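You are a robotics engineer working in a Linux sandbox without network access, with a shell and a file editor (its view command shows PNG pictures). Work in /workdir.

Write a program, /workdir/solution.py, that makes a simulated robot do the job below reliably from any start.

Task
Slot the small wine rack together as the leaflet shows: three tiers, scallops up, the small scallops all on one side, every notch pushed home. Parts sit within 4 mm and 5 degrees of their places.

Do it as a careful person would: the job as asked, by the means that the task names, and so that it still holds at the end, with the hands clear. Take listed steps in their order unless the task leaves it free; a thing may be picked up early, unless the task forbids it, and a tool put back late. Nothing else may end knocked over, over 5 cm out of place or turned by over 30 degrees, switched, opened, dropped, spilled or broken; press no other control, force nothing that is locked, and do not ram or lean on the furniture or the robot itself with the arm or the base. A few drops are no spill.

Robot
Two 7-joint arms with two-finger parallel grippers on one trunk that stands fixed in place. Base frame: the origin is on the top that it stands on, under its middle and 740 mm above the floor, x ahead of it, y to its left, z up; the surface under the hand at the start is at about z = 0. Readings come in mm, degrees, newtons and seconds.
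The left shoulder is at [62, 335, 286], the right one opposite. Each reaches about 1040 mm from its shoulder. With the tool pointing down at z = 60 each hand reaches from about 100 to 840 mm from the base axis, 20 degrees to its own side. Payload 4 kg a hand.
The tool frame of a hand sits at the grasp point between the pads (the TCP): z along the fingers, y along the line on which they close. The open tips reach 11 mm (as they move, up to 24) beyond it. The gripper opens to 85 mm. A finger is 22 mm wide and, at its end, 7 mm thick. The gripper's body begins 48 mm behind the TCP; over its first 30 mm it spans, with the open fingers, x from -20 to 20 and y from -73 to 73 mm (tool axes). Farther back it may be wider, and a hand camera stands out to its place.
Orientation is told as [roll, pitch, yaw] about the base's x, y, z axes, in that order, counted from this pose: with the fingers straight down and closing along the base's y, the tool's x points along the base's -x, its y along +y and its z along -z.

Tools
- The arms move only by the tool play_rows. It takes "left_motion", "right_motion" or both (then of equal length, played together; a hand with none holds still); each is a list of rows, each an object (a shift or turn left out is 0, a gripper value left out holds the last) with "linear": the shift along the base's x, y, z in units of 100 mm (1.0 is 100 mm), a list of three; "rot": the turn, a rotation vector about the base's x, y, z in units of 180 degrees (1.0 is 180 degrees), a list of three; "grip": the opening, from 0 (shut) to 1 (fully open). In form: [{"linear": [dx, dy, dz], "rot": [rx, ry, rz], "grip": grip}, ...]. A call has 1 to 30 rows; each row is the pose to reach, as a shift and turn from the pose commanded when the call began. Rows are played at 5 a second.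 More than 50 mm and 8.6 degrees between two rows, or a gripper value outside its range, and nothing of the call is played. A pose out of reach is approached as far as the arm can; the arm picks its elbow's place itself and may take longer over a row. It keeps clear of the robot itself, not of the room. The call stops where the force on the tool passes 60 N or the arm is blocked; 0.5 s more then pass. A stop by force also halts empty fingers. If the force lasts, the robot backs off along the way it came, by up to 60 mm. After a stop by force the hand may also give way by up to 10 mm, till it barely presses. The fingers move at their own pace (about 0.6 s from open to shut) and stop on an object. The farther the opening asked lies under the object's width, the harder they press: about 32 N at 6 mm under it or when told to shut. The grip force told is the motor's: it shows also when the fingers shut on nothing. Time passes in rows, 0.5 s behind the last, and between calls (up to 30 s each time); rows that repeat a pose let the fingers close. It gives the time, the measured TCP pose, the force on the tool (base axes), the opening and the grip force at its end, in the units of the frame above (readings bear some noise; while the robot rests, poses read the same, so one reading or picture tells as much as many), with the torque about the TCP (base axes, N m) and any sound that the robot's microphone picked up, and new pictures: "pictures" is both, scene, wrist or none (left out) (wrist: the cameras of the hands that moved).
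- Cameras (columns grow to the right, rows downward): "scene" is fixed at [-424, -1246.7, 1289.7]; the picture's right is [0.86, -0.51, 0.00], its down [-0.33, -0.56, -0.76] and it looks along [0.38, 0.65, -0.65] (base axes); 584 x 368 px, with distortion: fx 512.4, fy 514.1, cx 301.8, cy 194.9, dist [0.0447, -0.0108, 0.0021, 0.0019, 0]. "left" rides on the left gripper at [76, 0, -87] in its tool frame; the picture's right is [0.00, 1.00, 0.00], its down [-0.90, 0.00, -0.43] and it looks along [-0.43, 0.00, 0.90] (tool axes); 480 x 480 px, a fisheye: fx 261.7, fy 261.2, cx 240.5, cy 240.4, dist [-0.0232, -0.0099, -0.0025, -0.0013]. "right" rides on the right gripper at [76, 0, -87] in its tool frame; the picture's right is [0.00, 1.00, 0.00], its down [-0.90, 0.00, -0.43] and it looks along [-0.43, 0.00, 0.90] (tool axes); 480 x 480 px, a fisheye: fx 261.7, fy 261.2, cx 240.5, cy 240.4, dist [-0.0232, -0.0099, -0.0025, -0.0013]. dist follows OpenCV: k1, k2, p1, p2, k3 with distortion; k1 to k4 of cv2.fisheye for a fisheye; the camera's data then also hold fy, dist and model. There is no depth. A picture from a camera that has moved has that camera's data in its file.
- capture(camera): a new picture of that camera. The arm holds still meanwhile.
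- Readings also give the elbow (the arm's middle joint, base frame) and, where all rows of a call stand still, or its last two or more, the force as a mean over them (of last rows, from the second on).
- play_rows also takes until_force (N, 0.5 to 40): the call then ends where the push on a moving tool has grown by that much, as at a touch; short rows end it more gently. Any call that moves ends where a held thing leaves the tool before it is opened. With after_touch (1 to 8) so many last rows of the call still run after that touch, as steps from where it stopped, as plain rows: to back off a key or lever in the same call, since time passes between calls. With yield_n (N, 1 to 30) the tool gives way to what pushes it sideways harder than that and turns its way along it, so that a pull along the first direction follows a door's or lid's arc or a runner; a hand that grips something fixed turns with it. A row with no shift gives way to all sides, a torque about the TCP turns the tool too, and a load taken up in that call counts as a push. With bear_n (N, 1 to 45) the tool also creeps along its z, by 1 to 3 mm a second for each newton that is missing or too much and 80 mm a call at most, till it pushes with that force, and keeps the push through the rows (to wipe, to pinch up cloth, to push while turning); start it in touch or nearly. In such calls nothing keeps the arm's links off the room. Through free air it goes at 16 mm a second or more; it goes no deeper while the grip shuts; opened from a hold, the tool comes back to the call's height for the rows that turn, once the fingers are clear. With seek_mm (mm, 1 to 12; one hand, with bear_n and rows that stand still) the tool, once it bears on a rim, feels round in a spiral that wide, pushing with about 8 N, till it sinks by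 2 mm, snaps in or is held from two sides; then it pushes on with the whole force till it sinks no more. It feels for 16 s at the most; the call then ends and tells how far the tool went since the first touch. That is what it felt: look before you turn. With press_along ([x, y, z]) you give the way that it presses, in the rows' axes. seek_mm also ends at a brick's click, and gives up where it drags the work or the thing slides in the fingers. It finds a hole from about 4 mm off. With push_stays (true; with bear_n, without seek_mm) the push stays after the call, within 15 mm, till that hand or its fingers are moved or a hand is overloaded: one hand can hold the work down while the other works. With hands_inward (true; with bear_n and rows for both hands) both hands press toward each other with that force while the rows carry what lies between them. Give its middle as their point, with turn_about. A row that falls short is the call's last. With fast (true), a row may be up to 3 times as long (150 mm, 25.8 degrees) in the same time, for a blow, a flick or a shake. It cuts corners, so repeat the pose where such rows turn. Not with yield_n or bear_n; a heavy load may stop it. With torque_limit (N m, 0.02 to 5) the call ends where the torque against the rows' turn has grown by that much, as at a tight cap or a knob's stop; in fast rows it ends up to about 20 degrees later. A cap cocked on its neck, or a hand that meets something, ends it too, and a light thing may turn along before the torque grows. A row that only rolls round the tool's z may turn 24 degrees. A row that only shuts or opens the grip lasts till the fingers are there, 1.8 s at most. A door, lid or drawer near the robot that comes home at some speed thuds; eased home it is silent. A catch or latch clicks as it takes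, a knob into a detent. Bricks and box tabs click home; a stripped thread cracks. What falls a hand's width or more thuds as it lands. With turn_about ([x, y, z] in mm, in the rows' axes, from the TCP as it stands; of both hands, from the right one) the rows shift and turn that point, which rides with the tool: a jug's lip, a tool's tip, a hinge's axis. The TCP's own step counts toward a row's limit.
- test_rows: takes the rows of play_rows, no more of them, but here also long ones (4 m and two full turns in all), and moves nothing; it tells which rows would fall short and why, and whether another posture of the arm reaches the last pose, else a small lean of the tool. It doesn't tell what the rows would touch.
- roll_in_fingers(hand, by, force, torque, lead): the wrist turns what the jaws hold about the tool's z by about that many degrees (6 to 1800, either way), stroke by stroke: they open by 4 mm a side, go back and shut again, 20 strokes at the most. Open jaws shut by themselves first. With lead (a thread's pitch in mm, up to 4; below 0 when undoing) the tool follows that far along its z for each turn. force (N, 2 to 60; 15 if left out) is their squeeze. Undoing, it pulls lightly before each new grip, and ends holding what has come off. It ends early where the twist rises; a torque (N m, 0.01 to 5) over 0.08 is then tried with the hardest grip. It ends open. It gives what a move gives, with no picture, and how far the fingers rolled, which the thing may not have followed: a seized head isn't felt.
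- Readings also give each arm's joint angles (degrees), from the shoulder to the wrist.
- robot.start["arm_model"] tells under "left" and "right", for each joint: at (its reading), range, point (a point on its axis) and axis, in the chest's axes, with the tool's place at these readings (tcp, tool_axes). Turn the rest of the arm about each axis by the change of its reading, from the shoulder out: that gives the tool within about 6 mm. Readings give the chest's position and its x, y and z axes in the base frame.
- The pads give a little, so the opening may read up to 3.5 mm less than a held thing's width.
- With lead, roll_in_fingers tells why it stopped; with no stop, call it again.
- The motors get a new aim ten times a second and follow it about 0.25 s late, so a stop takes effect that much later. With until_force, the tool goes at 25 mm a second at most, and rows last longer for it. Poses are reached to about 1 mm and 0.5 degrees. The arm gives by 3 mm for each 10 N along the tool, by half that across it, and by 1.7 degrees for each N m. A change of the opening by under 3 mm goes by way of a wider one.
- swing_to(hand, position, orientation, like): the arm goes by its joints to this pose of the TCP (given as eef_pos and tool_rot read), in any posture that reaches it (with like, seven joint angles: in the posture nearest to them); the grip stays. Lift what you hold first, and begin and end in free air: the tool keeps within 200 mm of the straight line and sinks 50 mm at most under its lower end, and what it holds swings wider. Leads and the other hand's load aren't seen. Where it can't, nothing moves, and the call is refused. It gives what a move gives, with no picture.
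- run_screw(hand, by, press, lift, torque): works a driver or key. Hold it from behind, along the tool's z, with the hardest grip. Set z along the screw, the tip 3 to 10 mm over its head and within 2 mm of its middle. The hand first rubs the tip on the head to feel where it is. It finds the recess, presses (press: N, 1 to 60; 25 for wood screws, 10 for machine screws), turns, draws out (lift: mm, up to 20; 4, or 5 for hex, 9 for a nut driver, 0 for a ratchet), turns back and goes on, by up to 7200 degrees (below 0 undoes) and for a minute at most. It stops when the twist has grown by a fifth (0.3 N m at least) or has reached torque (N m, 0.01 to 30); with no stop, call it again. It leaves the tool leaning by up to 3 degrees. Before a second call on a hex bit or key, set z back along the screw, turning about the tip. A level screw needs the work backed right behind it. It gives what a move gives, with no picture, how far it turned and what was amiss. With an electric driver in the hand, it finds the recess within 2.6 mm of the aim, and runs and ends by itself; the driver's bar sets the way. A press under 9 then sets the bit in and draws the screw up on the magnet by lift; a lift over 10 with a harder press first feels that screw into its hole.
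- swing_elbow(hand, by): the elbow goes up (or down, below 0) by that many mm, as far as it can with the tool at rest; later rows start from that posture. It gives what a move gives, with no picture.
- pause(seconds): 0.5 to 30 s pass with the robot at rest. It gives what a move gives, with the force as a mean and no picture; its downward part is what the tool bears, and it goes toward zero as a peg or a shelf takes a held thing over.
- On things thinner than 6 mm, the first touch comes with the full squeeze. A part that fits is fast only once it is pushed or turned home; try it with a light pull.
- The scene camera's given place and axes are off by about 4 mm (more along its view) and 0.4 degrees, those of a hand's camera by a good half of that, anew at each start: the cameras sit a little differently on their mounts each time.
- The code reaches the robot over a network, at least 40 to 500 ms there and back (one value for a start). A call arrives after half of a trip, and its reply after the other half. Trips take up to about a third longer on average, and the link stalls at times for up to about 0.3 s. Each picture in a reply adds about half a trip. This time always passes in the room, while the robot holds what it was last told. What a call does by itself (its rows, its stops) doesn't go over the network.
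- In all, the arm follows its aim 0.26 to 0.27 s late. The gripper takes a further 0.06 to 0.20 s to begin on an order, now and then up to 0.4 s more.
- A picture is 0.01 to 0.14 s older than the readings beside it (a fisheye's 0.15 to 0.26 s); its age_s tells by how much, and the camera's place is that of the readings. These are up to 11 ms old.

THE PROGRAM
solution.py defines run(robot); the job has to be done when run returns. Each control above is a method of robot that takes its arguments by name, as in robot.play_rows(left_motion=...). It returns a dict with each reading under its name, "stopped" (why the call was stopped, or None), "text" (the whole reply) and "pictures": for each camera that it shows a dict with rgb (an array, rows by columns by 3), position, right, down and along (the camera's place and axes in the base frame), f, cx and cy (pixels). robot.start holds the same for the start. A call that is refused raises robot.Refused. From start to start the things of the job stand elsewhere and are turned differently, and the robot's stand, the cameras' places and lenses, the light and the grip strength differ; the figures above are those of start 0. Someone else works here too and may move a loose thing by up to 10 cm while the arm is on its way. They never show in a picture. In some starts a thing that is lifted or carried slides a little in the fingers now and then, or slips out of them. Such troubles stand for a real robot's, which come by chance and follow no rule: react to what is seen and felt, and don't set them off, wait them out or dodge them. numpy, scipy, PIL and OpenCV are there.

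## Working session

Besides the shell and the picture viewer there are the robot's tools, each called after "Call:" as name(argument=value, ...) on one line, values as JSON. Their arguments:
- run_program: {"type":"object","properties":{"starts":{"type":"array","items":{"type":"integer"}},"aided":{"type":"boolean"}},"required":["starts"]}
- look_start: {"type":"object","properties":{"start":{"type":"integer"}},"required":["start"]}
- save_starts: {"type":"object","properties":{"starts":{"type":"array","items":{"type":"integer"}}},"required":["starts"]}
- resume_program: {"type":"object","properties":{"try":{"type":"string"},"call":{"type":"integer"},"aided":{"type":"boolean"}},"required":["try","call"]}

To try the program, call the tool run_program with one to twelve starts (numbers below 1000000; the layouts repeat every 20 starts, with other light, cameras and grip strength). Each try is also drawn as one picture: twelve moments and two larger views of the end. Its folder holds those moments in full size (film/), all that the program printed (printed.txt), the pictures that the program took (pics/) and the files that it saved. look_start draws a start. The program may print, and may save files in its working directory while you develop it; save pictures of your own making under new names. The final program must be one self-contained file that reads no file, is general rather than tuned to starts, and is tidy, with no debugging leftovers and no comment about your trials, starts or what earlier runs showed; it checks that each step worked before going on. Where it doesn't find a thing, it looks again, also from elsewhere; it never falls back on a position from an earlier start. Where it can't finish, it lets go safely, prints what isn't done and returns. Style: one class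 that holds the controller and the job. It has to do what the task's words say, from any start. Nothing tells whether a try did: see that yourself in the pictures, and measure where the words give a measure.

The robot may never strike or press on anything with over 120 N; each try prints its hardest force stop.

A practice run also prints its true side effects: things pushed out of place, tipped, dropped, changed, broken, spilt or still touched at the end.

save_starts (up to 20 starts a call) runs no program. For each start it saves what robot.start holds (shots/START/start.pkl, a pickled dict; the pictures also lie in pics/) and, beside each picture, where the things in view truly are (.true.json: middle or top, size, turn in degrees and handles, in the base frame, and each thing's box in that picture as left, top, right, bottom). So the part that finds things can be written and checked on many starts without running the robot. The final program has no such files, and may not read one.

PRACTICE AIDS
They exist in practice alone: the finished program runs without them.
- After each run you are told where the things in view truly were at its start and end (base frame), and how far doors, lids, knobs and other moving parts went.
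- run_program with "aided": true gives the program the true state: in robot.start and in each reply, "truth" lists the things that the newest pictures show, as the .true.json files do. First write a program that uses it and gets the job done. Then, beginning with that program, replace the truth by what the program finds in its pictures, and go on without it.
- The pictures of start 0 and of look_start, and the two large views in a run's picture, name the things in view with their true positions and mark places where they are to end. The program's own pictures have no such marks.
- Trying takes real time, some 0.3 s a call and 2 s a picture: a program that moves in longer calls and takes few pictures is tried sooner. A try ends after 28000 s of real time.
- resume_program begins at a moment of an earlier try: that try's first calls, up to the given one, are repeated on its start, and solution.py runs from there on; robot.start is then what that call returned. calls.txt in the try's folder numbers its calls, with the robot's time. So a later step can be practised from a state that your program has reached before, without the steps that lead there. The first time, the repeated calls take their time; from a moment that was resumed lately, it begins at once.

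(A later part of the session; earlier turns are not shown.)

```bash
cd /workdir/dev && cp ../solution.py new.py && python ev.py 027 2>&1 | cut -c1-700; python t32.py 027 2>&1 | head -12
```

```text
75 S12 | u | u | stuck(294.4 neck right) | pick?(462.6 neck left 0.78 304) | u | S12 | done 584.1 0
76 u | S12 | park | u | u | u | u | S12 | done 455.7 0
77 S12 | park | park | u | slide(164.6 bottle right: [ -0.5 -28.    0.6]) | STOP(195.5 neck left 213.7 stopped in row 11 (left hand): the held thing left the to) | PUTBACK 213.7 False [307.4  70.3 116.4] | S12 | slide(294.3 side left: [ 0.  -7.1 -0.1]) | slide(337.6 side right: [-0.5 -4.9  0.4]) | slide(472.1 side right: [ 0.3 -4.  -0.1]) | u | S12 | done 618.9 0
78 u | S12 | u | u | pick?(318.6 side right 0.77 444) | u | u | S12 | pick?(364.8 side right 0.81 391) | u | u | S12 | done 547.2 0
79 u | S12 | u | stuck(204.2 side left) | u | S12 | done 470.9 0
80 u | S12 | stuck(104.7 neck right) | stuck(265.0 bottle left) | S12 | done 489.3 0
81 u | S12 | u | STOP(280.7 neck left 295.6 stopped in row 10 (left hand): the held thing left the to) | ASTRAY 295.6 left [ 12.1 -48.1   6.4   0.3   0.3   0.7] [17.9, 15.7, -6.4, 109.7, -4.2, 68 | PUTBACK 295.6 False [320.6 185.7 210.4] | S12 | u | STOP(366.7 side right 387.0 stopped in row 7 (right hand): the held thing left the to) | ASTRAY 387.0 right [-289.3  142.4  110.    -0.6    0.2   83.2] [18.2, 7.5, -1.6, 123.3, 0. | PUTBACK 387.0 False [ 337.6 -230.7  188.3] | S12 | u | u | u | S12 | done 610.7 0
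84 u | S12 | park | STOP(80.5 foot right 105.4 stopped in row 9 (right hand): the held thing left the to) | ASTRAY 105.4 right [-20.5  75.8 -31.2  -0.   -0.1 -44.7] [55.1, 34.5, -10.8, 99.4, 8.4, 46 | PUTBACK 105.4 False [273.8  79.4 109.5] | u | u | FALLEN foot [326.4  96.7   9. ] [ 0. -1.  0.] 0.88 | S12 | park | RIGHT 178.1 [ 0.7 -0.4 -0.3 -0.3  0.7 -0.2] 0.68 w 15.4 [ 61.4  58.7 -16.2  62.7  12.4  80 | FALLEN foot [321.  79.   9.] [ 0. -1.  0.] 0.87 | S12 | park | RIGHT 260.4 [ 0.7 -0.9 -1.  -0.1 -0.4  0.3] 0.71 w 15.2 [54.1 60.8 -6.  55.8 16.2 81.4 27. | RIGHT 266.1 [-0.   0.5  0.2  0.9  0.1 -0.1] 0.73 w 15.2 [-19.2  38.7  -7.   88.4   5.8  53 | RIGHT 269.8 [-0.1  0.   0.5 -0.9  0.4 -0.
85 u | S12 | width 0.0 | u | u | S12 | stuck(205.5 bottle left) | u | u | u | u | S12 | done 538.4 0
86 u | S12 | u | slide(149.6 neck left: [-0.3 -3.3  0.2]) | STOP(327.9 side right 341.6 stopped in row 11 (right hand): the held thing left the t) | ASTRAY 341.6 right [-187.6  -49.8    3.4   -0.8   -0.1   35.1] [0.2, 0.0, -0.3, 108.9, 0.4 | PUTBACK 341.6 False [ 361.  -328.1  295.5] | u | S12 | u | slide(456.7 bottle left: [ 0.1 -2.6  0.9]) | u | S12 | done 545.9 0
87 S12 | park | u | u | S12 | done 604.1 0
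88 S12 | STOP(38.0 foot right 74.1 stopped in row 8 (right hand): the held thing left the too) | ASTRAY 74.1 right [ 10.7 -92.7 -29.9   0.   -0.1  28.7] [26.1, 29.3, -28.7, 114.3, 20.6, 4 | PUTBACK 74.1 False [319.3 -48.8 110.4] | FALLEN foot [275.1 -56.9   9. ] [ 0. -1.  0.] 0.79 | S12 | park | RIGHT 146.1 [-0.9 -0.6 -2.2  0.1  0.9 -0.4] 0.68 w 14.9 [ 17.7  43.  -11.6 105.8 -31.7  43 | FALLEN foot [ 260.6 -596.2    9. ] [ 0.  1. -0.] 0.89 | S12 | park | RIGHT 245.3 [ 0.8  0.3 -1.8  1.1 -0.7  0.2] 0.69 w 15.1 [-57.2  55.   34.6  94.2 -27.6  82 | RIGHT 254.3 [-0.2 -0.5  0.9 -0.6  0.4 -0.3] 0.6 w 15.1 [-39.7  37.5  -8.1  89.7   5.8  53. | RIGHT 257.6 [-0.7 -0.3 -3.4  4.1  1.2 -1.3] 0.69 w 15.1
027_start75 599 least room (87, 363.9) 
027_start76 802 least room (130, 362.3) 
027_start77 594 least room (96, 595.3) 
027_start78 449 least room (49, 521.2) 
027_start79 694 least room (148, 416.4) 
027_start80 545 least room (87, 422.7) 
027_start81 700 least room (195, 546.6) 
027_start84 697 least room (139, 76.2) 
027_start85 698 least room (172, 356.4) 
027_start86 436 least room (33, 34.1) 
027_start87 496 least room (79, 526.0) 
027_start88 544 least room (58, 732.5) 
```

```bash
cd /workdir/dev && grep -n stuck ev.py; for x in "027_start75 294.4" "027_start79 204.2" "027_start80 104.7" "027_start80 265.0" "027_start85 205.5" "026_start67 160.0"; do set -- $x; echo == $1; awk -v t="MOVE $2" 'index($0,t)==1{f=1;print;next} /^MOVE/{f=0} f' ../runs/$1/debug.txt | grep -vE 'calib|UNW' | cut -c1-210; done
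```

```text
16:            if v[2]>5: out.append(f'stuck({mv})')
== 027_start75
MOVE 294.4 neck right [272.8 259.3] -> [230.7  -7.4 114. ] 90 slot hold [ 0.   0.  33.2] 0 0 4.1
  pick 311.2 [ 0.6  1.  -0.   0.   0.   0.1] 0.81 surprise 0
  held [ 0.4  0.2 -1.   0.  -0.5 -0.1] 0.81 67 w 18.1
  held [ 0.   0.2 -0.1 -0.  -0.1 -0.1] 0.84 67 w 18.1
  seat [(array([ 1.5, -0.6,  0. ,  0. ]), 0.74, 168), (array([ 1. , -0.1, -0. , -0.1]), 0.58, 71)] span 223.22
  down 328.2 [-0.3 -0.2 -0.1] [-0.3  0.3  4.9  0.   0.4 -0.2] [-0.1, 1.0, 1.8]
  bear [ 0.5  0.1  4.5 -0.1  0.1 -0.1] [-1.8, 1.6, 11.2] [-0.14, 0.06, -0.01]
  held [-0.6  0.1 -0.5 -0.   2.1 -0.2] 0.8 70 w 18.1
  misfit 332.9 [0.7 0.5 8.5]
  held [ 0.   0.1  0.3 -0.   0.1 -0.1] 0.77 70 w 18.1
  seat [(array([-0.2,  0.4,  0.2, -0. ]), 0.78, 198), (array([ 0.7, -0.4,  0. , -0.2]), 0.58, 69)] span 223.45
  down 340.2 [-0.1  0.3  0.1] [-0.3 -0.4 -1.8 -0.1 -0.4  0. ] [-0.6, -0.1, 1.3]
  bear [ 0.1 -0.4 -1.8 -0.1 -0.4  0. ] [-1.1, -1.5, 9.1] [0.17, 0.02, 0.0]
  held [-0.   0.2  1.  -0.   0.2 -0.1] 0.78 67 w 18.1
  misfit 345.2 [0.  0.4 1.1]
== 027_start79
MOVE 204.2 side left [ 421.8 -197.4] -> [401.9  89.9  34. ] -90 slot hold [ 0.   0.  91.2] 0 0 4.8
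  pick 208.2 [-0.7  0.1  0.  -0.   0.  -0. ] 0.77 surprise 0
  held [ 0.1  0.  -0.5 -0.   0.  -0.1] 0.72 57 w 18.1
  held [ 0.3  0.  -0.7 -0.  -0.2 -0.1] 0.68 56 w 18.1
  seat [(array([ 0.5, -0.1, -0. ,  0.2]), 0.78, 227), (array([ 0.5, -0.2,  0. ,  0.3]), 0.89, 179)] span 155.28
  down 227.1 [0.1 1.  0.2] [ 0.2  1.4 10.5  0.1  0.1  0.2] [-1.2, -0.9, -2.4]
  bear [ 0.4  1.8 10.2  0.2  0.   0.2] [-3.4, 1.8, 10.6] [-0.01, 0.06, -0.01]
  held [ 0.   0.  -0.4 -0.1  0.  -0.1] 0.7 56 w 18.1
  misfit 231.0 [ 0.4  2.2 10.2]
  held [ 0.   0.1 -0.4 -0.1  0.  -0.1] 0.7 56 w 18.1
  seat [(array([ 0.4, -0.1, -0. ,  0.1]), 0.62, 232), (array([-0.5,  0.5,  0. , -0.4]), 0.77, 179)] span 155.68
  down 238.4 [ 0.7  0.5 -0. ] [ 1.  -0.2  9.  -0.2 -0.2 -0. ] [-1.1, 0.5, -2.4]
  bear [ 1.3 -0.3 -0.1 -0.3 -0.1  0.1] [-3.7, 1.9, 11.7] [0.12, 0.16, 0.07]
  held [ 0.2  0.1 -0.6 -0.1 -0.  -0. ] 0.71 56 w 18.1
  misfit 242.4 [1.4 0.3 0.4]
== 027_start80
MOVE 104.7 neck right [234.  -39.7] -> [222.5 -59.8  12. ] 90 slot hold [ 0.   0.  33.2] 0 0 1.5
  pick 114.6 [-0.2 -0.4 -0.   0.   0.  -0.1] 0.94 surprise 0
  held [-0.7  0.1  0.4  0.   0.6 -0.1] 0.84 55 w 17.8
  held [-0.1  0.1 -0.   0.   0.  -0. ] 0.8 56 w 17.8
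  seat [(array([-0.1, -0.4, -0.1,  0. ]), 0.87, 193), (array([ 0.5,  0.2, -0. , -0.2]), 0.88, 34)] span 223.05
  down 130.8 [-0.4  0.3 -0.2] [ 0.8 -0.1  5.9 -0.  -0.4 -0.2] [-0.1, -0.3, -0.7]
  bear [ 1.  -0.   5.8 -0.  -0.3 -0.2] [-1.4, -2.8, 9.9] [0.18, 0.01, -0.06]
  held [ 0.5  0.1  0.3 -0.  -1.7 -0. ] 0.81 54 w 17.8
  misfit 134.6 [ 1.6  0.5 10.4]
  held [ 0.   0.1 -0.1 -0.  -0.   0. ] 0.81 54 w 17.8
  seat [(array([-0.1, -0. , -0. , -0. ]), 0.82, 187), (array([-0. , -0.1,  0. , -0. ]), 0.77, 35)] span 222.87
  down 141.5 [ 0.  -0.  -0.1] [ 0.1  0.1  0.2  0.1  0.4 -0.2] [0.9, 0.4, -0.3]
  bear [ 0.2  0.1  0.1  0.   0.5 -0.2] [2.4, -2.7, 11.2] [-0.26, -0.04, 0.04]
  held [-0.2  0.2 -0.1 -0.   0.3  0. ] 0.85 54 w 17.8
  misfit 145.5 [0.9 1.1 1. ]
== 027_start80
MOVE 265.0 bottle left [371.4 373.3] -> [379.7 -58.8 114. ] -90 slot hold [ 0.   0.  33.2] 0 0 7.1
  pick 273.1 [-0.2  0.5  0.   0.   0.  -0. ] 0.85 surprise 0
  ASTRAY 287.1 left [-3.6  1.2  2.1 -0.1  0.3 -0.1] [29.9, 34.2, -33.8, 82.7, 19.4, 68.8, 24.2]
  held [ 0.2  0.  -0.1 -0.  -0.2 -0. ] 0.8 54 w 18.0
  held [ 0.2  0.  -0.1 -0.  -0.2 -0. ] 0.72 54 w 18.0
  seat [(array([ 0.4,  0.4, -0.1, -0.2]), 0.29, 42), (array([-0.1,  0.6,  0.1,  0.2]), 0.74, 152)] span 223.85
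  down 291.8 [ 3.   1.7 -0.2] [ 3.   1.7 21.8  0.   0.1 -0.2] [-0.4, 0.7, 1.0]
  bear [ 2.5  0.9 16.   0.2  0.5 -0.3] [-1.3, 0.5, 10.9] [0.31, 0.07, -0.08]
  held [ 0.1 -0.1 -1.2  0.1  1.7 -0.1] 0.69 55 w 18.0
  misfit 295.3 [ 2.7  1.7 19.2]
  held [-0.1 -0.1  0.1  0.   0.1 -0.1] 0.71 55 w 18.0
  seat [(array([ 0.1,  0.1,  0. , -0.1]), 0.39, 33), (array([ 0.1,  0.2,  0.1, -0. ]), 0.59, 174)] span 223.78
  down 306.4 [-0.4  0.8  0.2] [-0.1 -0.1 -1.4 -0.1 -0.5  0.3] [0.3, 1.1, 0.9]
  bear [ 0.6 -0.1 -1.3  0.1 -0.3  0.3] [-1.1, 1.9, 10.5] [-0.06, 0.04, -0.01]
  held [-0.4 -0.1  0.9  0.   0.2 -0.1] 0.76 55 w 18.0
  misfit 310.6 [0.2 0.6 0.6]
  ASTRAY 315.4 left [-1.9  2.   4.   0.   0.1 -0.2] [29.2, 34.4, -33.3, 86.2, 19.1, 63.6, 24.0]
== 027_start85
MOVE 205.5 bottle left [320.  335.1] -> [329.9  53.9  12. ] 15 slot hold [ 0.   0.  49.2] 0 0 6.6
  pick 215.3 [-0.4  0.   0.  -0.  -0.   0. ] 0.85 surprise 75
  held [-0.2 -0.1  0.6 -0.1  0.5  0. ] 0.82 77 w 17.7
  held [-0.1 -0.1  0.6 -0.1  0.5  0. ] 0.69 77 w 17.7
  seat [(array([-0.9, -0.4,  0. , -0.5]), 0.79, 168), (array([-0. ,  0.1,  0. ,  0.3]), 0.93, 14)] span 223.76
  down 229.8 [ 0.4 -0.  -0.2] [ 0.6 -0.1  9.9  0.3 -0.1 -0.2] [0.0, 0.3, -1.0]
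  bear [ 0.7 -0.4  5.3 -0.   0.   0. ] [0.5, 2.3, 9.1] [-0.02, 0.2, -0.06]
  held [-0.8 -0.1 -0.8  0.   2.5 -0. ] 0.73 79 w 17.7
  misfit 233.4 [0.2 0.6 9.5]
  held [-0.  -0.1 -0.1  0.  -0.1 -0. ] 0.68 79 w 17.7
  seat [(array([-0.2, -0.8,  0.1, -0.2]), 0.48, 168), (array([-0. , -0.2,  0. ,  0.2]), 0.89, 9)] span 222.18
  down 240.3 [-0.1  0.3 -0.1] [ 0.4 -0.3 -1.8  0.1 -0.5 -0. ] [0.6, 1.0, 0.1]
  bear [ 0.6 -0.5 -1.9  0.1 -0.4  0.1] [-1.9, 0.8, 9.8] [0.07, -0.08, 0.07]
  held [-0.  -0.   0.3  0.   0.1 -0. ] 0.72 79 w 17.7
  misfit 244.4 [0.6 0.5 2.7]
== 026_start67
MOVE 160.0 neck right [262.1 200.8] -> [308.9 -32.2  12. ] 0 slot hold [ 0.   0.  33.2] 0 0 4.6
  pick 173.3 [ 0.3 -0.3  0.  -0.  -0.  -0.1] 0.81 surprise 0
  held [-0.1 -0.1  0.2  0.   0.3  0.1] 0.86 63 w 17.9
  held [-0.1 -0.   0.2  0.   0.3  0. ] 0.81 63 w 17.9
  seat [(array([ 0.8,  0.2, -0.2, -0.1]), 0.83, 150), (array([ 0. , -0.7, -0. , -0.2]), 0.62, 8)] span 225.63
  down 187.2 [ 0.1 -0.   0.1] [ 0.   1.5 10.9  0.2  0.2  0.1] [-0.4, 1.1, -0.1]
  bear [ 0.1  1.6 10.8  0.5  0.2  0.1] [0.0, -1.5, 8.6] [0.07, 0.03, -0.08]
  held [-0.1  0.   0.2  0.1  0.2 -0. ] 0.87 63 w 17.9
  misfit 190.8 [ 0.1  1.7 11.2]
  held [-0.1 -0.   0.3  0.1  0.2 -0. ] 0.81 63 w 17.9
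  seat [(array([-0.1, -0.2,  0. , -0. ]), 0.68, 149), (array([ 0. , -0.1, -0. , -0. ]), 0.62, 8)] span 225.48
  down 196.7 [-0.4  0.5  0.1] [-0.4  0.5 10.8 -0.2  0.   0.2] [-0.1, -0.6, 0.0]
  bear [ 0.   0.9 -0.3 -0.1 -0.1  0.1] [-1.8, -1.3, 5.8] [0.01, 0.03, 0.04]
  held [-0.1  0.   0.2  0.1  0.5 -0.1] 0.81 64 w 17.9
  misfit 200.2 [0.1 1.1 0.4]
```

Call:
run_program(starts=[89,90,91,92,93,94,95,96,97,98,99,100])

```text
start 89: the program ran to its end; ended at 501 s after 242 calls; force stops 0; side effects: none; picture: runs/028_start89/film.png
truly, at the start (base frame, mm): low foot middle [311.0, 110.0, 17.0], turned -172.0 degrees; low foot middle [226.0, -49.0, 17.0], turned 110.0 degrees; neck rail middle [236.0, 186.0, 22.0], turned 173.0 degrees; bottle rail middle [297.0, 241.0, 22.0], turned -2.0 degrees; tall side middle [331.0, -212.0, 51.0], turned -19.0 degrees; tall side middle [291.0, -286.0, 51.0], turned 4.0 degrees; neck rail middle [412.0, 283.0, 22.0], turned -2.0 degrees; bottle rail middle [372.0, 353.0, 22.0], turned 1.0 degrees; tall side middle [272.0, -353.0, 51.0], turned 11.0 degrees; tall side middle [207.0, -460.0, 51.0], turned 24.0 degrees; neck rail middle [341.0, 418.0, 22.0], turned 1.0 degrees; bottle rail middle [337.0, 519.0, 22.0], turned -18.0 degrees; leaflet middle [571.0, -33.0, 133.0], turned -90.0 degrees
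truly, at the end (base frame, mm): low foot middle [414.0, 10.0, 17.0], turned -90.0 degrees; low foot middle [190.0, 11.0, 17.0], turned 90.0 degrees; neck rail middle [303.0, 88.0, 34.0], turned 180.0 degrees; bottle rail middle [302.0, -68.0, 34.0], turned 0.0 degrees; tall side middle [191.0, 10.0, 85.0], turned -91.0 degrees; tall side middle [415.0, 9.0, 85.0], turned 89.0 degrees; neck rail middle [304.0, 88.0, 136.0], turned 0.0 degrees; bottle rail middle [302.0, -68.0, 136.0], turned 0.0 degrees; tall side middle [415.0, 10.0, 187.0], turned 89.0 degrees; tall side middle [191.0, 10.0, 187.0], turned 90.0 degrees; neck rail middle [304.0, 88.0, 238.0], turned 0.0 degrees; bottle rail middle [302.0, -69.0, 238.0], turned 0.0 degrees; hanging loop middle [360.0, -720.0, 27.0], turned -90.0 degrees; brass crown middle [380.0, -800.0, 12.0], turned -90.0 degrees; candle sleeve middle [288.0, -787.0, 29.0], turned -90.0 degrees; candle sleeve middle [222.0, -754.0, 29.0], turned -90.0 degrees
The rack is complete.

start 90: the program ran to its end; ended at 629 s after 311 calls; force stops 1, the hardest at 60 N; side effects: none; picture: runs/028_start90/film.png
truly, at the start (base frame, mm): low foot middle [383.0, -1.0, 17.0], turned 8.0 degrees; low foot middle [234.0, -169.0, 17.0], turned -31.0 degrees; neck rail middle [354.0, 88.0, 22.0], turned 0.0 degrees; bottle rail middle [265.0, 161.0, 22.0], turned -164.0 degrees; tall side middle [274.0, -361.0, 51.0], turned -2.0 degrees; tall side middle [252.0, -318.0, 51.0], turned 3.0 degrees; neck rail middle [357.0, 419.0, 22.0], turned 162.0 degrees; bottle rail middle [320.0, 235.0, 22.0], turned 0.0 degrees; tall side middle [357.0, -414.0, 51.0], turned -1.0 degrees; tall side middle [236.0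, -559.0, 51.0], turned 1.0 degrees; neck rail middle [394.0, 285.0, 22.0], turned 7.0 degrees; bottle rail middle [330.0, 340.0, 22.0], turned -1.0 degrees; leaflet middle [619.0, -100.0, 133.0], turned -90.0 degrees
truly, at the end (base frame, mm): low foot middle [458.0, -24.0, 17.0], turned 100.0 degrees; low foot middle [238.0, -64.0, 17.0], turned -80.0 degrees; neck rail middle [334.0, 33.0, 34.0], turned 10.0 degrees; bottle rail middle [362.0, -121.0, 34.0], turned -170.0 degrees; tall side middle [458.0, -23.0, 85.0], turned -80.0 degrees; tall side middle [457.0, -24.0, 187.0], turned 101.0 degrees; neck rail middle [357.0, 419.0, 22.0], turned 162.0 degrees; bottle rail middle [362.0, -121.0, 136.0], turned 11.0 degrees; tall side middle [238.0, -65.0, 85.0], turned 100.0 degrees; tall side middle [334.0, -83.0, 104.0], turned 38.0 degrees; neck rail middle [333.0, 33.0, 136.0], turned 10.0 degrees; bottle rail middle [330.0, 340.0, 22.0], turned -1.0 degrees
Stopped: a board is out of reach or hemmed in
Not in place: side board of layer 5, neck board of layer 6, bottle board of layer 6

start 91: the program ran to its end; ended at 1125 s after 392 calls; force stops 0; side effects: none; picture: runs/028_start91/film.png
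truly, at the start (base frame, mm): low foot middle [318.0, 53.0, 17.0], turned 178.0 degrees; low foot middle [285.0, -168.0, 17.0], turned 15.0 degrees; neck rail middle [260.0, -42.0, 22.0], turned -19.0 degrees; bottle rail middle [324.0, 200.0, 22.0], turned -162.0 degrees; tall side middle [299.0, -247.0, 51.0], turned 5.0 degrees; tall side middle [386.0, -317.0, 51.0], turned -1.0 degrees; neck rail middle [389.0, 509.0, 22.0], turned 170.0 degrees; bottle rail middle [422.0, 318.0, 22.0], turned -170.0 degrees; tall side middle [329.0, -383.0, 51.0], turned 0.0 degrees; tall side middle [384.0, -457.0, 51.0], turned 15.0 degrees; neck rail middle [383.0, 379.0, 22.0], turned 0.0 degrees; bottle rail middle [293.0, 430.0, 22.0], turned 173.0 degrees; leaflet middle [593.0, 16.0, 133.0], turned -89.0 degrees
truly, at the end (base frame, mm): low foot middle [422.0, 0.0, 17.0], turned 90.0 degrees; low foot middle [199.0, 3.0, 17.0], turned 89.0 degrees; neck rail middle [311.0, 80.0, 34.0], turned -1.0 degrees; bottle rail middle [310.0, -76.0, 34.0], turned 179.0 degrees; tall side middle [423.0, 0.0, 85.0], turned 89.0 degrees; tall side middle [198.0, 3.0, 85.0], turned 89.0 degrees; neck rail middle [312.0, 80.0, 136.0], turned 179.0 degrees; bottle rail middle [310.0, -76.0, 136.0], turned 179.0 degrees; tall side middle [199.0, 4.0, 187.0], turned 89.0 degrees; tall side middle [423.0, 0.0, 187.0], turned 89.0 degrees; neck rail middle [312.0, 80.0, 238.0], turned -1.0 degrees; bottle rail middle [310.0, -76.0, 238.0], turned 179.0 degrees; hanging loop middle [360.0, -720.0, 27.0], turned -90.0 degrees; brass crown middle [380.0, -800.0, 12.0], turned -90.0 degrees; candle sleeve middle [288.0, -787.0, 29.0], turned -90.0 degrees; candle sleeve middle [222.0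, -754.0, 29.0], turned -90.0 degrees
The rack is complete.

start 92: the program ran to its end; ended at 541 s after 238 calls; force stops 0; side effects: none; picture: runs/028_start92/film.png
truly, at the start (base frame, mm): low foot middle [298.0, -96.0, 17.0], turned -172.0 degrees; low foot middle [328.0, -160.0, 17.0], turned -6.0 degrees; neck rail middle [298.0, -35.0, 22.0], turned -179.0 degrees; bottle rail middle [301.0, 73.0, 22.0], turned -14.0 degrees; tall side middle [231.0, -236.0, 51.0], turned 9.0 degrees; tall side middle [359.0, -306.0, 51.0], turned -1.0 degrees; neck rail middle [255.0, 217.0, 22.0], turned 22.0 degrees; bottle rail middle [426.0, 332.0, 22.0], turned 179.0 degrees; tall side middle [318.0, -368.0, 51.0], turned -13.0 degrees; tall side middle [315.0, -461.0, 51.0], turned 4.0 degrees; neck rail middle [305.0, 409.0, 22.0], turned -6.0 degrees; bottle rail middle [332.0, 518.0, 22.0], turned 154.0 degrees; leaflet middle [606.0, 54.0, 133.0], turned -87.0 degrees; hanging loop middle [360.0, -720.0, 27.0], turned -90.0 degrees
truly, at the end (base frame, mm): low foot middle [203.0, -30.0, 17.0], turned -105.0 degrees; low foot middle [419.0, -88.0, 17.0], turned 75.0 degrees; neck rail middle [332.0, 17.0, 136.0], turned -15.0 degrees; bottle rail middle [291.0, -134.0, 34.0], turned -15.0 degrees; tall side middle [419.0, -88.0, 85.0], turned 75.0 degrees; tall side middle [203.0, -29.0, 85.0], turned 75.0 degrees; neck rail middle [331.0, 16.0, 34.0], turned -15.0 degrees; bottle rail middle [291.0, -134.0, 136.0], turned 165.0 degrees; tall side middle [204.0, -29.0, 187.0], turned 75.0 degrees; tall side middle [420.0, -88.0, 187.0], turned 75.0 degrees; neck rail middle [332.0, 17.0, 238.0], turned -15.0 degrees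; bottle rail middle [291.0, -134.0, 238.0], turned 165.0 degrees; hanging loop middle [360.0, -720.0, 27.0], turned -90.0 degrees; brass crown middle [380.0, -800.0, 12.0], turned -90.0 degrees; candle sleeve middle [288.0, -787.0, 29.0], turned -90.0 degrees; candle sleeve middle [222.0, -754.0, 29.0], turned -90.0 degrees
The rack is complete.

start 93: the program ran to its end; ended at 474 s after 206 calls; force stops 0; side effects: none; picture: runs/028_start93/film.png
truly, at the start (base frame, mm): low foot middle [338.0, 191.0, 17.0], turned -8.0 degrees; low foot middle [371.0, -75.0, 17.0], turned 18.0 degrees; neck rail middle [193.0, 93.0, 22.0], turned -170.0 degrees; bottle rail middle [318.0, 343.0, 22.0], turned -180.0 degrees; tall side middle [219.0, -155.0, 51.0], turned 6.0 degrees; tall side middle [340.0, -211.0, 51.0], turned -3.0 degrees; neck rail middle [355.0, 627.0, 22.0], turned 24.0 degrees; bottle rail middle [316.0, 429.0, 22.0], turned -3.0 degrees; tall side middle [324.0, -264.0, 51.0], turned -7.0 degrees; tall side middle [366.0, -352.0, 51.0], turned -16.0 degrees; neck rail middle [240.0, 479.0, 22.0], turned 2.0 degrees; bottle rail middle [332.0, 527.0, 22.0], turned -2.0 degrees; leaflet middle [605.0, 131.0, 133.0], turned -88.0 degrees
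truly, at the end (base frame, mm): low foot middle [198.0, 60.0, 17.0], turned -90.0 degrees; low foot middle [422.0, 61.0, 17.0], turned 90.0 degrees; neck rail middle [310.0, 138.0, 34.0], turned -180.0 degrees; bottle rail middle [311.0, -18.0, 34.0], turned -180.0 degrees; tall side middle [423.0, 60.0, 85.0], turned 90.0 degrees; tall side middle [199.0, 59.0, 85.0], turned -90.0 degrees; neck rail middle [311.0, 139.0, 238.0], turned 0.0 degrees; bottle rail middle [311.0, -18.0, 136.0], turned 0.0 degrees; tall side middle [199.0, 59.0, 187.0], turned 90.0 degrees; tall side middle [423.0, 61.0, 187.0], turned 90.0 degrees; neck rail middle [310.0, 138.0, 136.0], turned 0.0 degrees; bottle rail middle [311.0, -18.0, 238.0], turned 0.0 degrees; hanging loop middle [360.0, -620.0, 27.0], turned -90.0 degrees; brass crown middle [380.0, -700.0, 12.0], turned -90.0 degrees; candle sleeve middle [288.0, -687.0, 29.0], turned -90.0 degrees; candle sleeve middle [222.0, -654.0, 29.0], turned -90.0 degrees
The rack is complete.

start 94: the program ran to its end; ended at 506 s after 233 calls; force stops 0; side effects: none; picture: runs/028_start94/film.png
truly, at the start (base frame, mm): low foot middle [341.0, 125.0, 17.0], turned -180.0 degrees; low foot middle [294.0, 42.0, 17.0], turned 172.0 degrees; neck rail middle [277.0, 349.0, 22.0], turned -155.0 degrees; bottle rail middle [345.0, 224.0, 22.0], turned 8.0 degrees; tall side middle [354.0, -51.0, 51.0], turned 7.0 degrees; tall side middle [354.0, -112.0, 51.0], turned -6.0 degrees; neck rail middle [222.0, 461.0, 22.0], turned 6.0 degrees; bottle rail middle [304.0, 529.0, 22.0], turned -180.0 degrees; tall side middle [319.0, -171.0, 51.0], turned -6.0 degrees; tall side middle [287.0, -243.0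, 51.0], turned 8.0 degrees; neck rail middle [234.0, 586.0, 22.0], turned 5.0 degrees; bottle rail middle [230.0, 706.0, 22.0], turned -30.0 degrees; leaflet middle [619.0, 200.0, 133.0], turned -90.0 degrees
truly, at the end (base frame, mm): low foot middle [419.0, 167.0, 17.0], turned 104.0 degrees; low foot middle [203.0, 110.0, 17.0], turned -76.0 degrees; neck rail middle [292.0, 214.0, 34.0], turned -165.0 degrees; bottle rail middle [331.0, 62.0, 136.0], turned 15.0 degrees; tall side middle [420.0, 167.0, 85.0], turned -76.0 degrees; tall side middle [204.0, 109.0, 85.0], turned -76.0 degrees; neck rail middle [293.0, 213.0, 136.0], turned 15.0 degrees; bottle rail middle [331.0, 63.0, 34.0], turned -165.0 degrees; tall side middle [421.0, 166.0, 187.0], turned -76.0 degrees; tall side middle [204.0, 109.0, 187.0], turned -76.0 degrees; neck rail middle [293.0, 214.0, 238.0], turned 15.0 degrees; bottle rail middle [332.0, 62.0, 238.0], turned 15.0 degrees; hanging loop middle [360.0, -520.0, 27.0], turned -90.0 degrees; brass crown middle [380.0, -600.0, 12.0], turned -90.0 degrees; candle sleeve middle [288.0, -587.0, 29.0], turned -90.0 degrees; brass column middle [380.0, -690.0, 41.0], turned -90.0 degrees
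The rack is complete.

start 95: the program ran to its end; ended at 705 s after 303 calls; force stops 0; side effects: none; picture: runs/028_start95/film.png
truly, at the start (base frame, mm): low foot middle [220.0, 43.0, 17.0], turned -103.0 degrees; low foot middle [358.0, -139.0, 17.0], turned 153.0 degrees; neck rail middle [270.0, 185.0, 22.0], turned 0.0 degrees; bottle rail middle [361.0, 499.0, 22.0], turned -176.0 degrees; tall side middle [333.0, -249.0, 51.0], turned -11.0 degrees; tall side middle [256.0, -324.0, 51.0], turned 3.0 degrees; neck rail middle [273.0, 259.0, 22.0], turned 162.0 degrees; bottle rail middle [270.0, 335.0, 22.0], turned 0.0 degrees; tall side middle [303.0, -383.0, 51.0], turned 3.0 degrees; tall side middle [256.0, -443.0, 51.0], turned -5.0 degrees; neck rail middle [280.0, 385.0, 22.0], turned -4.0 degrees; bottle rail middle [245.0, 443.0, 22.0], turned 4.0 degrees; leaflet middle [569.0, 0.0, 133.0], turned -90.0 degrees
truly, at the end (base frame, mm): low foot middle [311.0, 103.0, 17.0], turned -180.0 degrees; low foot middle [310.0, -121.0, 17.0], turned 180.0 degrees; neck rail middle [233.0, -9.0, 34.0], turned -90.0 degrees; bottle rail middle [389.0, -10.0, 136.0], turned 90.0 degrees; tall side middle [312.0, 103.0, 85.0], turned 0.0 degrees; tall side middle [312.0, 103.0, 187.0], turned 0.0 degrees; neck rail middle [233.0, -9.0, 136.0], turned 90.0 degrees; bottle rail middle [389.0, -10.0, 34.0], turned -90.0 degrees; tall side middle [310.0, -121.0, 85.0], turned 0.0 degrees; tall side middle [311.0, -121.0, 187.0], turned 0.0 degrees; neck rail middle [233.0, -8.0, 238.0], turned -90.0 degrees; bottle rail middle [390.0, -10.0, 238.0], turned -90.0 degrees; hanging loop middle [310.0, -720.0, 27.0], turned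 -90.0 degrees; brass crown middle [330.0, -800.0, 12.0], turned -90.0 degrees
The rack is complete.

start 96: the program ran to its end; ended at 593 s after 246 calls; force stops 0; side effects: none; picture: runs/028_start96/film.png
truly, at the start (base frame, mm): low foot middle [281.0, 304.0, 17.0], turned -12.0 degrees; low foot middle [259.0, 142.0, 17.0], turned 176.0 degrees; neck rail middle [255.0, 392.0, 22.0], turned -1.0 degrees; bottle rail middle [320.0, 435.0, 22.0], turned 0.0 degrees; tall side middle [201.0, 75.0, 51.0], turned 5.0 degrees; tall side middle [181.0, -112.0, 51.0], turned -2.0 degrees; neck rail middle [315.0, 480.0, 22.0], turned -5.0 degrees; bottle rail middle [340.0, 579.0, 22.0], turned -5.0 degrees; tall side middle [251.0, -53.0, 51.0], turned 11.0 degrees; tall side middle [308.0, -192.0, 51.0], turned 17.0 degrees; neck rail middle [334.0, 717.0, 22.0], turned 8.0 degrees; bottle rail middle [336.0, 638.0, 22.0], turned 1.0 degrees; leaflet middle [585.0, 225.0, 133.0], turned -93.0 degrees
truly, at the end (base frame, mm): low foot middle [432.0, 250.0, 17.0], turned 90.0 degrees; low foot middle [208.0, 253.0, 17.0], turned 90.0 degrees; neck rail middle [320.0, 329.0, 34.0], turned -1.0 degrees; bottle rail middle [320.0, 173.0, 34.0], turned -1.0 degrees; tall side middle [432.0, 250.0, 85.0], turned 90.0 degrees; tall side middle [433.0, 250.0, 187.0], turned -90.0 degrees; neck rail middle [321.0, 329.0, 136.0], turned -1.0 degrees; bottle rail middle [320.0, 173.0, 136.0], turned -1.0 degrees; tall side middle [208.0, 253.0, 85.0], turned 90.0 degrees; tall side middle [208.0, 253.0, 187.0], turned 90.0 degrees; neck rail middle [321.0, 330.0, 238.0], turned -1.0 degrees; bottle rail middle [320.0, 174.0, 238.0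], turned -1.0 degrees; hanging loop middle [360.0, -520.0, 27.0], turned -90.0 degrees; brass crown middle [380.0, -600.0, 12.0], turned -90.0 degrees; candle sleeve middle [288.0, -587.0, 29.0], turned -90.0 degrees; brass column middle [380.0, -690.0, 41.0], turned -90.0 degrees
The rack is complete.

start 97: the program ran to its end; ended at 489 s after 230 calls; force stops 0; side effects: none; picture: runs/028_start97/film.png
truly, at the start (base frame, mm): low foot middle [381.0, 78.0, 17.0], turned -166.0 degrees; low foot middle [315.0, -163.0, 17.0], turned 2.0 degrees; neck rail middle [333.0, -9.0, 22.0], turned 11.0 degrees; bottle rail middle [222.0, 182.0, 22.0], turned -5.0 degrees; tall side middle [306.0, -237.0, 51.0], turned 0.0 degrees; tall side middle [281.0, -285.0, 51.0], turned -4.0 degrees; neck rail middle [372.0, 321.0, 22.0], turned 9.0 degrees; bottle rail middle [238.0, 502.0, 22.0], turned 9.0 degrees; tall side middle [370.0, -334.0, 51.0], turned 3.0 degrees; tall side middle [224.0, -420.0, 51.0], turned -12.0 degrees; neck rail middle [330.0, 387.0, 22.0], turned -5.0 degrees; bottle rail middle [263.0, 438.0, 22.0], turned 0.0 degrees; leaflet middle [619.0, 0.0, 133.0], turned -90.0 degrees
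truly, at the end (base frame, mm): low foot middle [198.0, 1.0, 17.0], turned -90.0 degrees; low foot middle [422.0, 1.0, 17.0], turned 90.0 degrees; neck rail middle [311.0, 79.0, 238.0], turned 0.0 degrees; bottle rail middle [311.0, -77.0, 34.0], turned 0.0 degrees; tall side middle [199.0, 0.0, 187.0], turned 90.0 degrees; tall side middle [423.0, 1.0, 85.0], turned -90.0 degrees; neck rail middle [311.0, 79.0, 34.0], turned 0.0 degrees; bottle rail middle [311.0, -78.0, 238.0], turned 0.0 degrees; tall side middle [199.0, 1.0, 85.0], turned 90.0 degrees; tall side middle [423.0, 2.0, 187.0], turned -90.0 degrees; neck rail middle [311.0, 79.0, 136.0], turned 0.0 degrees; bottle rail middle [311.0, -77.0, 136.0], turned 0.0 degrees; hanging loop middle [360.0, -720.0, 27.0], turned -90.0 degrees; brass crown middle [380.0, -800.0, 12.0], turned -90.0 degrees; candle sleeve middle [288.0, -787.0, 29.0], turned -90.0 degrees; candle sleeve middle [222.0, -754.0, 29.0], turned -90.0 degrees
The rack is complete.

start 98: the program ran to its end; ended at 682 s after 348 calls; force stops 0; side effects: none; picture: runs/028_start98/film.png
truly, at the start (base frame, mm): low foot middle [377.0, -188.0, 17.0], turned -100.0 degrees; low foot middle [146.0, -128.0, 17.0], turned -127.0 degrees; neck rail middle [217.0, 8.0, 22.0], turned 8.0 degrees; bottle rail middle [217.0, 98.0, 22.0], turned 1.0 degrees; tall side middle [345.0, -385.0, 51.0], turned -8.0 degrees; tall side middle [234.0, -472.0, 51.0], turned 0.0 degrees; neck rail middle [324.0, 155.0, 22.0], turned -5.0 degrees; bottle rail middle [336.0, 331.0, 22.0], turned 180.0 degrees; tall side middle [270.0, -514.0, 51.0], turned 0.0 degrees; tall side middle [219.0, -582.0, 51.0], turned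 14.0 degrees; neck rail middle [286.0, 399.0, 22.0], turned 178.0 degrees; bottle rail middle [99.0, 217.0, 22.0], turned -2.0 degrees; leaflet middle [548.0, -120.0, 133.0], turned -92.0 degrees
truly, at the end (base frame, mm): low foot middle [312.0, -271.0, 17.0], turned 180.0 degrees; low foot middle [313.0, -47.0, 17.0], turned 180.0 degrees; neck rail middle [235.0, -159.0, 34.0], turned 90.0 degrees; bottle rail middle [391.0, -159.0, 34.0], turned 90.0 degrees; tall side middle [313.0, -47.0, 85.0], turned 0.0 degrees; tall side middle [313.0, -271.0, 187.0], turned 0.0 degrees; neck rail middle [235.0, -159.0, 136.0], turned -90.0 degrees; bottle rail middle [391.0, -159.0, 136.0], turned 90.0 degrees; tall side middle [313.0, -47.0, 187.0], turned 0.0 degrees; tall side middle [313.0, -271.0, 85.0], turned 0.0 degrees; neck rail middle [235.0, -159.0, 238.0], turned 90.0 degrees; bottle rail middle [392.0, -159.0, 238.0], turned -90.0 degrees
The rack is complete.

start 99: the program ran to its end; ended at 465 s after 195 calls; force stops 0; side effects: none; picture: runs/028_start99/film.png
truly, at the start (base frame, mm): low foot middle [315.0, 200.0, 17.0], turned 4.0 degrees; low foot middle [350.0, 30.0, 17.0], turned -143.0 degrees; neck rail middle [318.0, 318.0, 22.0], turned 173.0 degrees; bottle rail middle [207.0, 593.0, 22.0], turned 6.0 degrees; tall side middle [295.0, -111.0, 51.0], turned -6.0 degrees; tall side middle [422.0, -198.0, 51.0], turned -12.0 degrees; neck rail middle [290.0, 380.0, 22.0], turned -3.0 degrees; bottle rail middle [280.0, 439.0, 22.0], turned -2.0 degrees; tall side middle [331.0, -279.0, 51.0], turned -6.0 degrees; tall side middle [350.0, -352.0, 51.0], turned 9.0 degrees; neck rail middle [426.0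, 492.0, 22.0], turned -4.0 degrees; bottle rail middle [348.0, 543.0, 22.0], turned 0.0 degrees; leaflet middle [564.0, 61.0, 133.0], turned -92.0 degrees
truly, at the end (base frame, mm): low foot middle [402.0, 89.0, 17.0], turned 90.0 degrees; low foot middle [178.0, 90.0, 17.0], turned -90.0 degrees; neck rail middle [290.0, 168.0, 34.0], turned 180.0 degrees; bottle rail middle [290.0, 12.0, 238.0], turned 0.0 degrees; tall side middle [178.0, 90.0, 85.0], turned -90.0 degrees; tall side middle [402.0, 90.0, 85.0], turned -90.0 degrees; neck rail middle [291.0, 168.0, 136.0], turned 0.0 degrees; bottle rail middle [291.0, 12.0, 34.0], turned 0.0 degrees; tall side middle [178.0, 90.0, 187.0], turned 90.0 degrees; tall side middle [402.0, 90.0, 187.0], turned 90.0 degrees; neck rail middle [290.0, 168.0, 238.0], turned 0.0 degrees; bottle rail middle [290.0, 12.0, 136.0], turned 0.0 degrees; hanging loop middle [360.0, -620.0, 27.0], turned -90.0 degrees; brass crown middle [380.0, -700.0, 12.0], turned -90.0 degrees; candle sleeve middle [288.0, -687.0, 29.0], turned -90.0 degrees; candle sleeve middle [222.0, -654.0, 29.0], turned -90.0 degrees
The rack is complete.

start 100: the program ran to its end; ended at 765 s after 335 calls; force stops 0; side effects: none; picture: runs/028_start100/film.png
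truly, at the start (base frame, mm): low foot middle [270.0, 131.0, 17.0], turned -26.0 degrees; low foot middle [162.0, -197.0, 17.0], turned 14.0 degrees; neck rail middle [234.0, -40.0, 22.0], turned 29.0 degrees; bottle rail middle [383.0, 451.0, 22.0], turned 10.0 degrees; tall side middle [368.0, -307.0, 51.0], turned -1.0 degrees; tall side middle [342.0, -346.0, 51.0], turned 1.0 degrees; neck rail middle [265.0, 225.0, 22.0], turned 175.0 degrees; bottle rail middle [260.0, 273.0, 22.0], turned 0.0 degrees; tall side middle [325.0, -417.0, 51.0], turned -12.0 degrees; tall side middle [236.0, -515.0, 51.0], turned -1.0 degrees; neck rail middle [382.0, 326.0, 22.0], turned -2.0 degrees; bottle rail middle [372.0, 373.0, 22.0], turned 4.0 degrees; leaflet middle [527.0, 19.0, 133.0], turned -87.0 degrees
truly, at the end (base frame, mm): low foot middle [301.0, 53.0, 17.0], turned 0.0 degrees; low foot middle [300.0, -171.0, 17.0], turned 0.0 degrees; neck rail middle [223.0, -59.0, 34.0], turned 90.0 degrees; bottle rail middle [380.0, -58.0, 238.0], turned -90.0 degrees; tall side middle [302.0, 53.0, 187.0], turned 0.0 degrees; tall side middle [301.0, -171.0, 85.0], turned 0.0 degrees; neck rail middle [223.0, -59.0, 136.0], turned 90.0 degrees; bottle rail middle [379.0, -59.0, 34.0], turned 90.0 degrees; tall side middle [301.0, -171.0, 187.0], turned 180.0 degrees; tall side middle [302.0, 53.0, 85.0], turned 0.0 degrees; neck rail middle [223.0, -59.0, 238.0], turned -90.0 degrees; bottle rail middle [379.0, -59.0, 136.0], turned -90.0 degrees; hanging loop middle [310.0, -770.0, 27.0], turned -90.0 degrees
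The rack is complete.
```

```bash
cd /workdir/dev && python ev.py 028 2>&1 | sed 's/| u //g' | cut -c1-520; python t32.py 028 2>&1 | head -12; awk '/^MOVE/{n++} n>=9' ../runs/028_start90/debug.txt | grep -vE 'calib|flip\?|  fill|lying' | cut -c1-240
```

```text
89 S12 | S12 | done 500.9 0
Traceback (most recent call last):
  File "/workdir/dev/ev.py", line 22, in <module>
    elif l.split()[0] in('RACK','ASTRAY','width','touched','PUTBACK','ROUTE','Not','done','FALLEN','RIGHT') or l.startswith('The'): out.append(l.strip()[:90])
         ~~~~~~~~~^^^
IndexError: list index out of range
028_start100 540 least room (91, 701.6) 
028_start89 595 least room (98, 429.8) 
028_start90 498 least room (76, 440.9) 
028_start91 600 least room (119, 865.1) 
028_start92 601 least room (97, 476.1) 
028_start93 699 least room (146, 422.2) 
028_start94 796 least room (187, 452.4) 
028_start95 597 least room (136, 508.0) 
028_start96 801 least room (197, 492.5) 
028_start97 603 least room (130, 430.5) 
028_start98 442 least room (41, 546.0) 
028_start99 694 least room (148, 405.3) 
MOVE 306.6 side right [ 252.2 -317.6] -> [420.7 -78.4 136. ] 90 slot hold [ 0.   0.  92.2] 15 15 4.7
  pick 316.3 [ 0.   0.2 -0.   0.   0.  -0.1] 0.87 surprise 0
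  held [-0.1  0.1 -0.2 -0.   0.1 -0.1] 0.67 55 w 18.0
  held [-0.1  0.1 -0.2 -0.   0.1 -0.1] 0.64 55 w 18.0
  seat [(array([-0.3, -1.6,  0. , -0. ]), 0.78, 213), (array([-0.3, -0.2,  0. ,  0.1]), 0.94, 269)] span 156.52
  down 333.8 [-0.9  1.2 -0.3] [-1.1  0.   0.2  0.1  0.1 -0.2] [-0.8, 0.7, -1.8]
  bear [-0.8 -0.6  0.   0.1  0.1 -0.1] [-1.5, -1.6, 10.3] [0.0, 0.19, 0.04]
  held [-0.1  0.1 -0.1  0.   0.1  0. ] 0.59 54 w 18.0
  misfit 337.9 [1.  0.5 0.1]
MOVE 342.3 side right [ 236.  -558.6] -> [196.5 -80.7 136. ] 90 slot hold [ 0.   0.  91.2] 0 0 7.1
  UNWIND 346.4 right [-38.9  14.8 -18.3  86.1   4.5  79.9  20.4] [-13.6  13.6  15.   87.1  -3.7  79.9  28.9] 0.66
  UNWOUND 349.0 right [-13.7  13.6  15.   87.2  -3.9  79.8  29. ] None
  pick 351.8 [-0.3  0.1 -0.  -0.   0.  -0.1] 0.79 surprise 0
  STOP 360.8 stopped in row 11 (right hand): the held thing left the tool; the commanded pose is now the measured one
  ASTRAY 360.8 right [-329.7   23.7  106.3   -0.9   -0.5   33.5] [-21.9, -9.1, 3.8, 138.8, 0.9, 49.4, 81.9]
  PUTBACK 360.8 False [ 222.3 -409.5  190.8]
  slot 4 True [0.3 0.6 0.9] 0.6 1.0
  slot 4 False [1.5 7.4 9.2] 0.05 0.35
FALLEN side [ 207.7 -446.1    9. ] [-0.  1. -0.] 0.82
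survey 389.4 12 [('b', 330, 341), ('n', 357, 419), ('s', 227, -493)] 0.78
MOVE 389.4 side left [ 227.  -493.1] -> [ 280.  -412.8    9. ] 180 PARK hold [-95.3  18.7 106.1] 10 10 19.8
  pick 409.7 [ 0.   0.  -0.4 -0.   0.1  0. ] 0.84 surprise 0
  corners 1.0 0.5
  RIGHT 418.4 [ 0.2 -5.6 -0.7 -4.6 -0.7 -0.6] 0.69 w 15.3 [ 62.3  63.4 -36.9  42.4  36.2  72.  -19.6]
  SET [ 1.  -3.6 -1.1 -4.  -0.9 -0.2] [-0.4, -0.6, -1.7] stopped in row 20 (left hand): the force on the tool changed by as much as was asked; the commanded pose now lies on the row's line, as far along as the tool got
  ROUTE fault (3.287921220514363, (-40, 0), -0.5)
  slot 4 True [0.7 0.9 0.7] 0.61 1.0
  slot 4 False [0.6 2.7 2.3] 0.06 0.27
FALLEN side [ 279.7 -360.9    9. ] [-0.  1. -0.] 0.85
survey 465.8 12 [('b', 330, 340), ('n', 357, 419), ('s', 279, -412)] 0.77
MOVE 465.8 side left [ 278.7 -411.7] -> [220. 198.   0.] -45 PARK hold [ 95.3  19.5 109.7] 20 70 17.9
  UNWIND 486.4 left [-34.5  11.  -38.3  92.6   7.   78.6  -4.6] [-2.9  8.  -0.  93.6  0.1 78.3  3. ] 0.66
  UNWOUND 489.3 left [-3.1  8.  -0.1 93.7  0.  78.3  3.1] None
  pick 498.2 [ 0.5  0.  -0.9 -0.   0.2  0. ] 0.82 surprise 0
  corners 0.5 0.3333333333333333
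  RIGHT 508.2 [0. 0. 0. 0. 0. 0.] 0.17 w 0.0 [ 60.1  45.6 -29.2  81.9  26.2  38.7  -5.1]
  PUTBACK 508.2 False [ 185.3 -300.8  130.6]
  slot 4 True [0.6 1.  0.7] 0.6 1.0
  slot 4 False [0.6 3.  3.8] 0.06 0.27
FALLEN side [ 283.9 -360.6    9. ] [-0.  1. -0.] 0.86
survey 540.3 12 [('b', 330, 341), ('n', 357, 419), ('s', 285, -411)] 0.79
MOVE 540.3 side left [ 284.8 -411.4] -> [220. 198.   0.] -45 PARK hold [ 95.3  19.5 109.7] 20 70 20.9
  pick 559.8 [ 0.3 -0.  -0.7  0.   0.2  0. ] 0.77 surprise 0
  corners 0.6666666666666666 0.3333333333333333
  RIGHT 569.8 [ 0.4 -7.5  1.8 -3.9  0.5  1.6] 0.72 w 15.3 [ 55.6  48.8 -39.1  80.8  38.1  42.5 -15.2]
  STOP 575.1 stopped in row 3 (left hand): the force on the tool passed its limit at 60 N (the readings are from after the stop); the commanded pose is now the measured one
  ASTRAY 575.1 left [-207.4  122.2   21.7  -16.5    8.6   67.2] [53.5, 22.1, -21.9, 114.3, 28.3, 31.6, -72.5]
  PUTBACK 575.1 False [241.  -88.7 163. ]
  UNWIND 583.5 right [ 1.7 14.5 34.6 87.5 -8.3 80.7 33.4] [-13.1  13.4  15.   87.   -3.5  80.2  28.3] 0.62
  UNWOUND 585.6 right [-13.   13.5  15.1  86.9  -3.6  80.3  28.2] None
  RACK moved 0.76 [38.8 35.8  0.   0.   0.  10.5]
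  slot 4 True [0.4 0.3 3.8] 0.56 1.0
  slot 4 False [2.  1.6 4.4] 0.13 0.42
survey 610.5 12 [('s', 510, -42), ('b', 330, 340), ('n', 357, 419)] 0.5
Not finished a board is out of reach or hemmed in Traceback (most recent call last):
  File "solution.py", line 1740, in work
    self.build()
    ~~~~~~~~~~^^
  File "solution.py", line 1726, in build
    self.carry_out(self.next_move())
                   ~~~~~~~~~~~~~~^^
  File "solution.py", line 1445, in next_move
    raise RuntimeError("a board is out of reach or hemmed in")
RuntimeError: a board is out of reach or hemmed in

done 628.7 3
```

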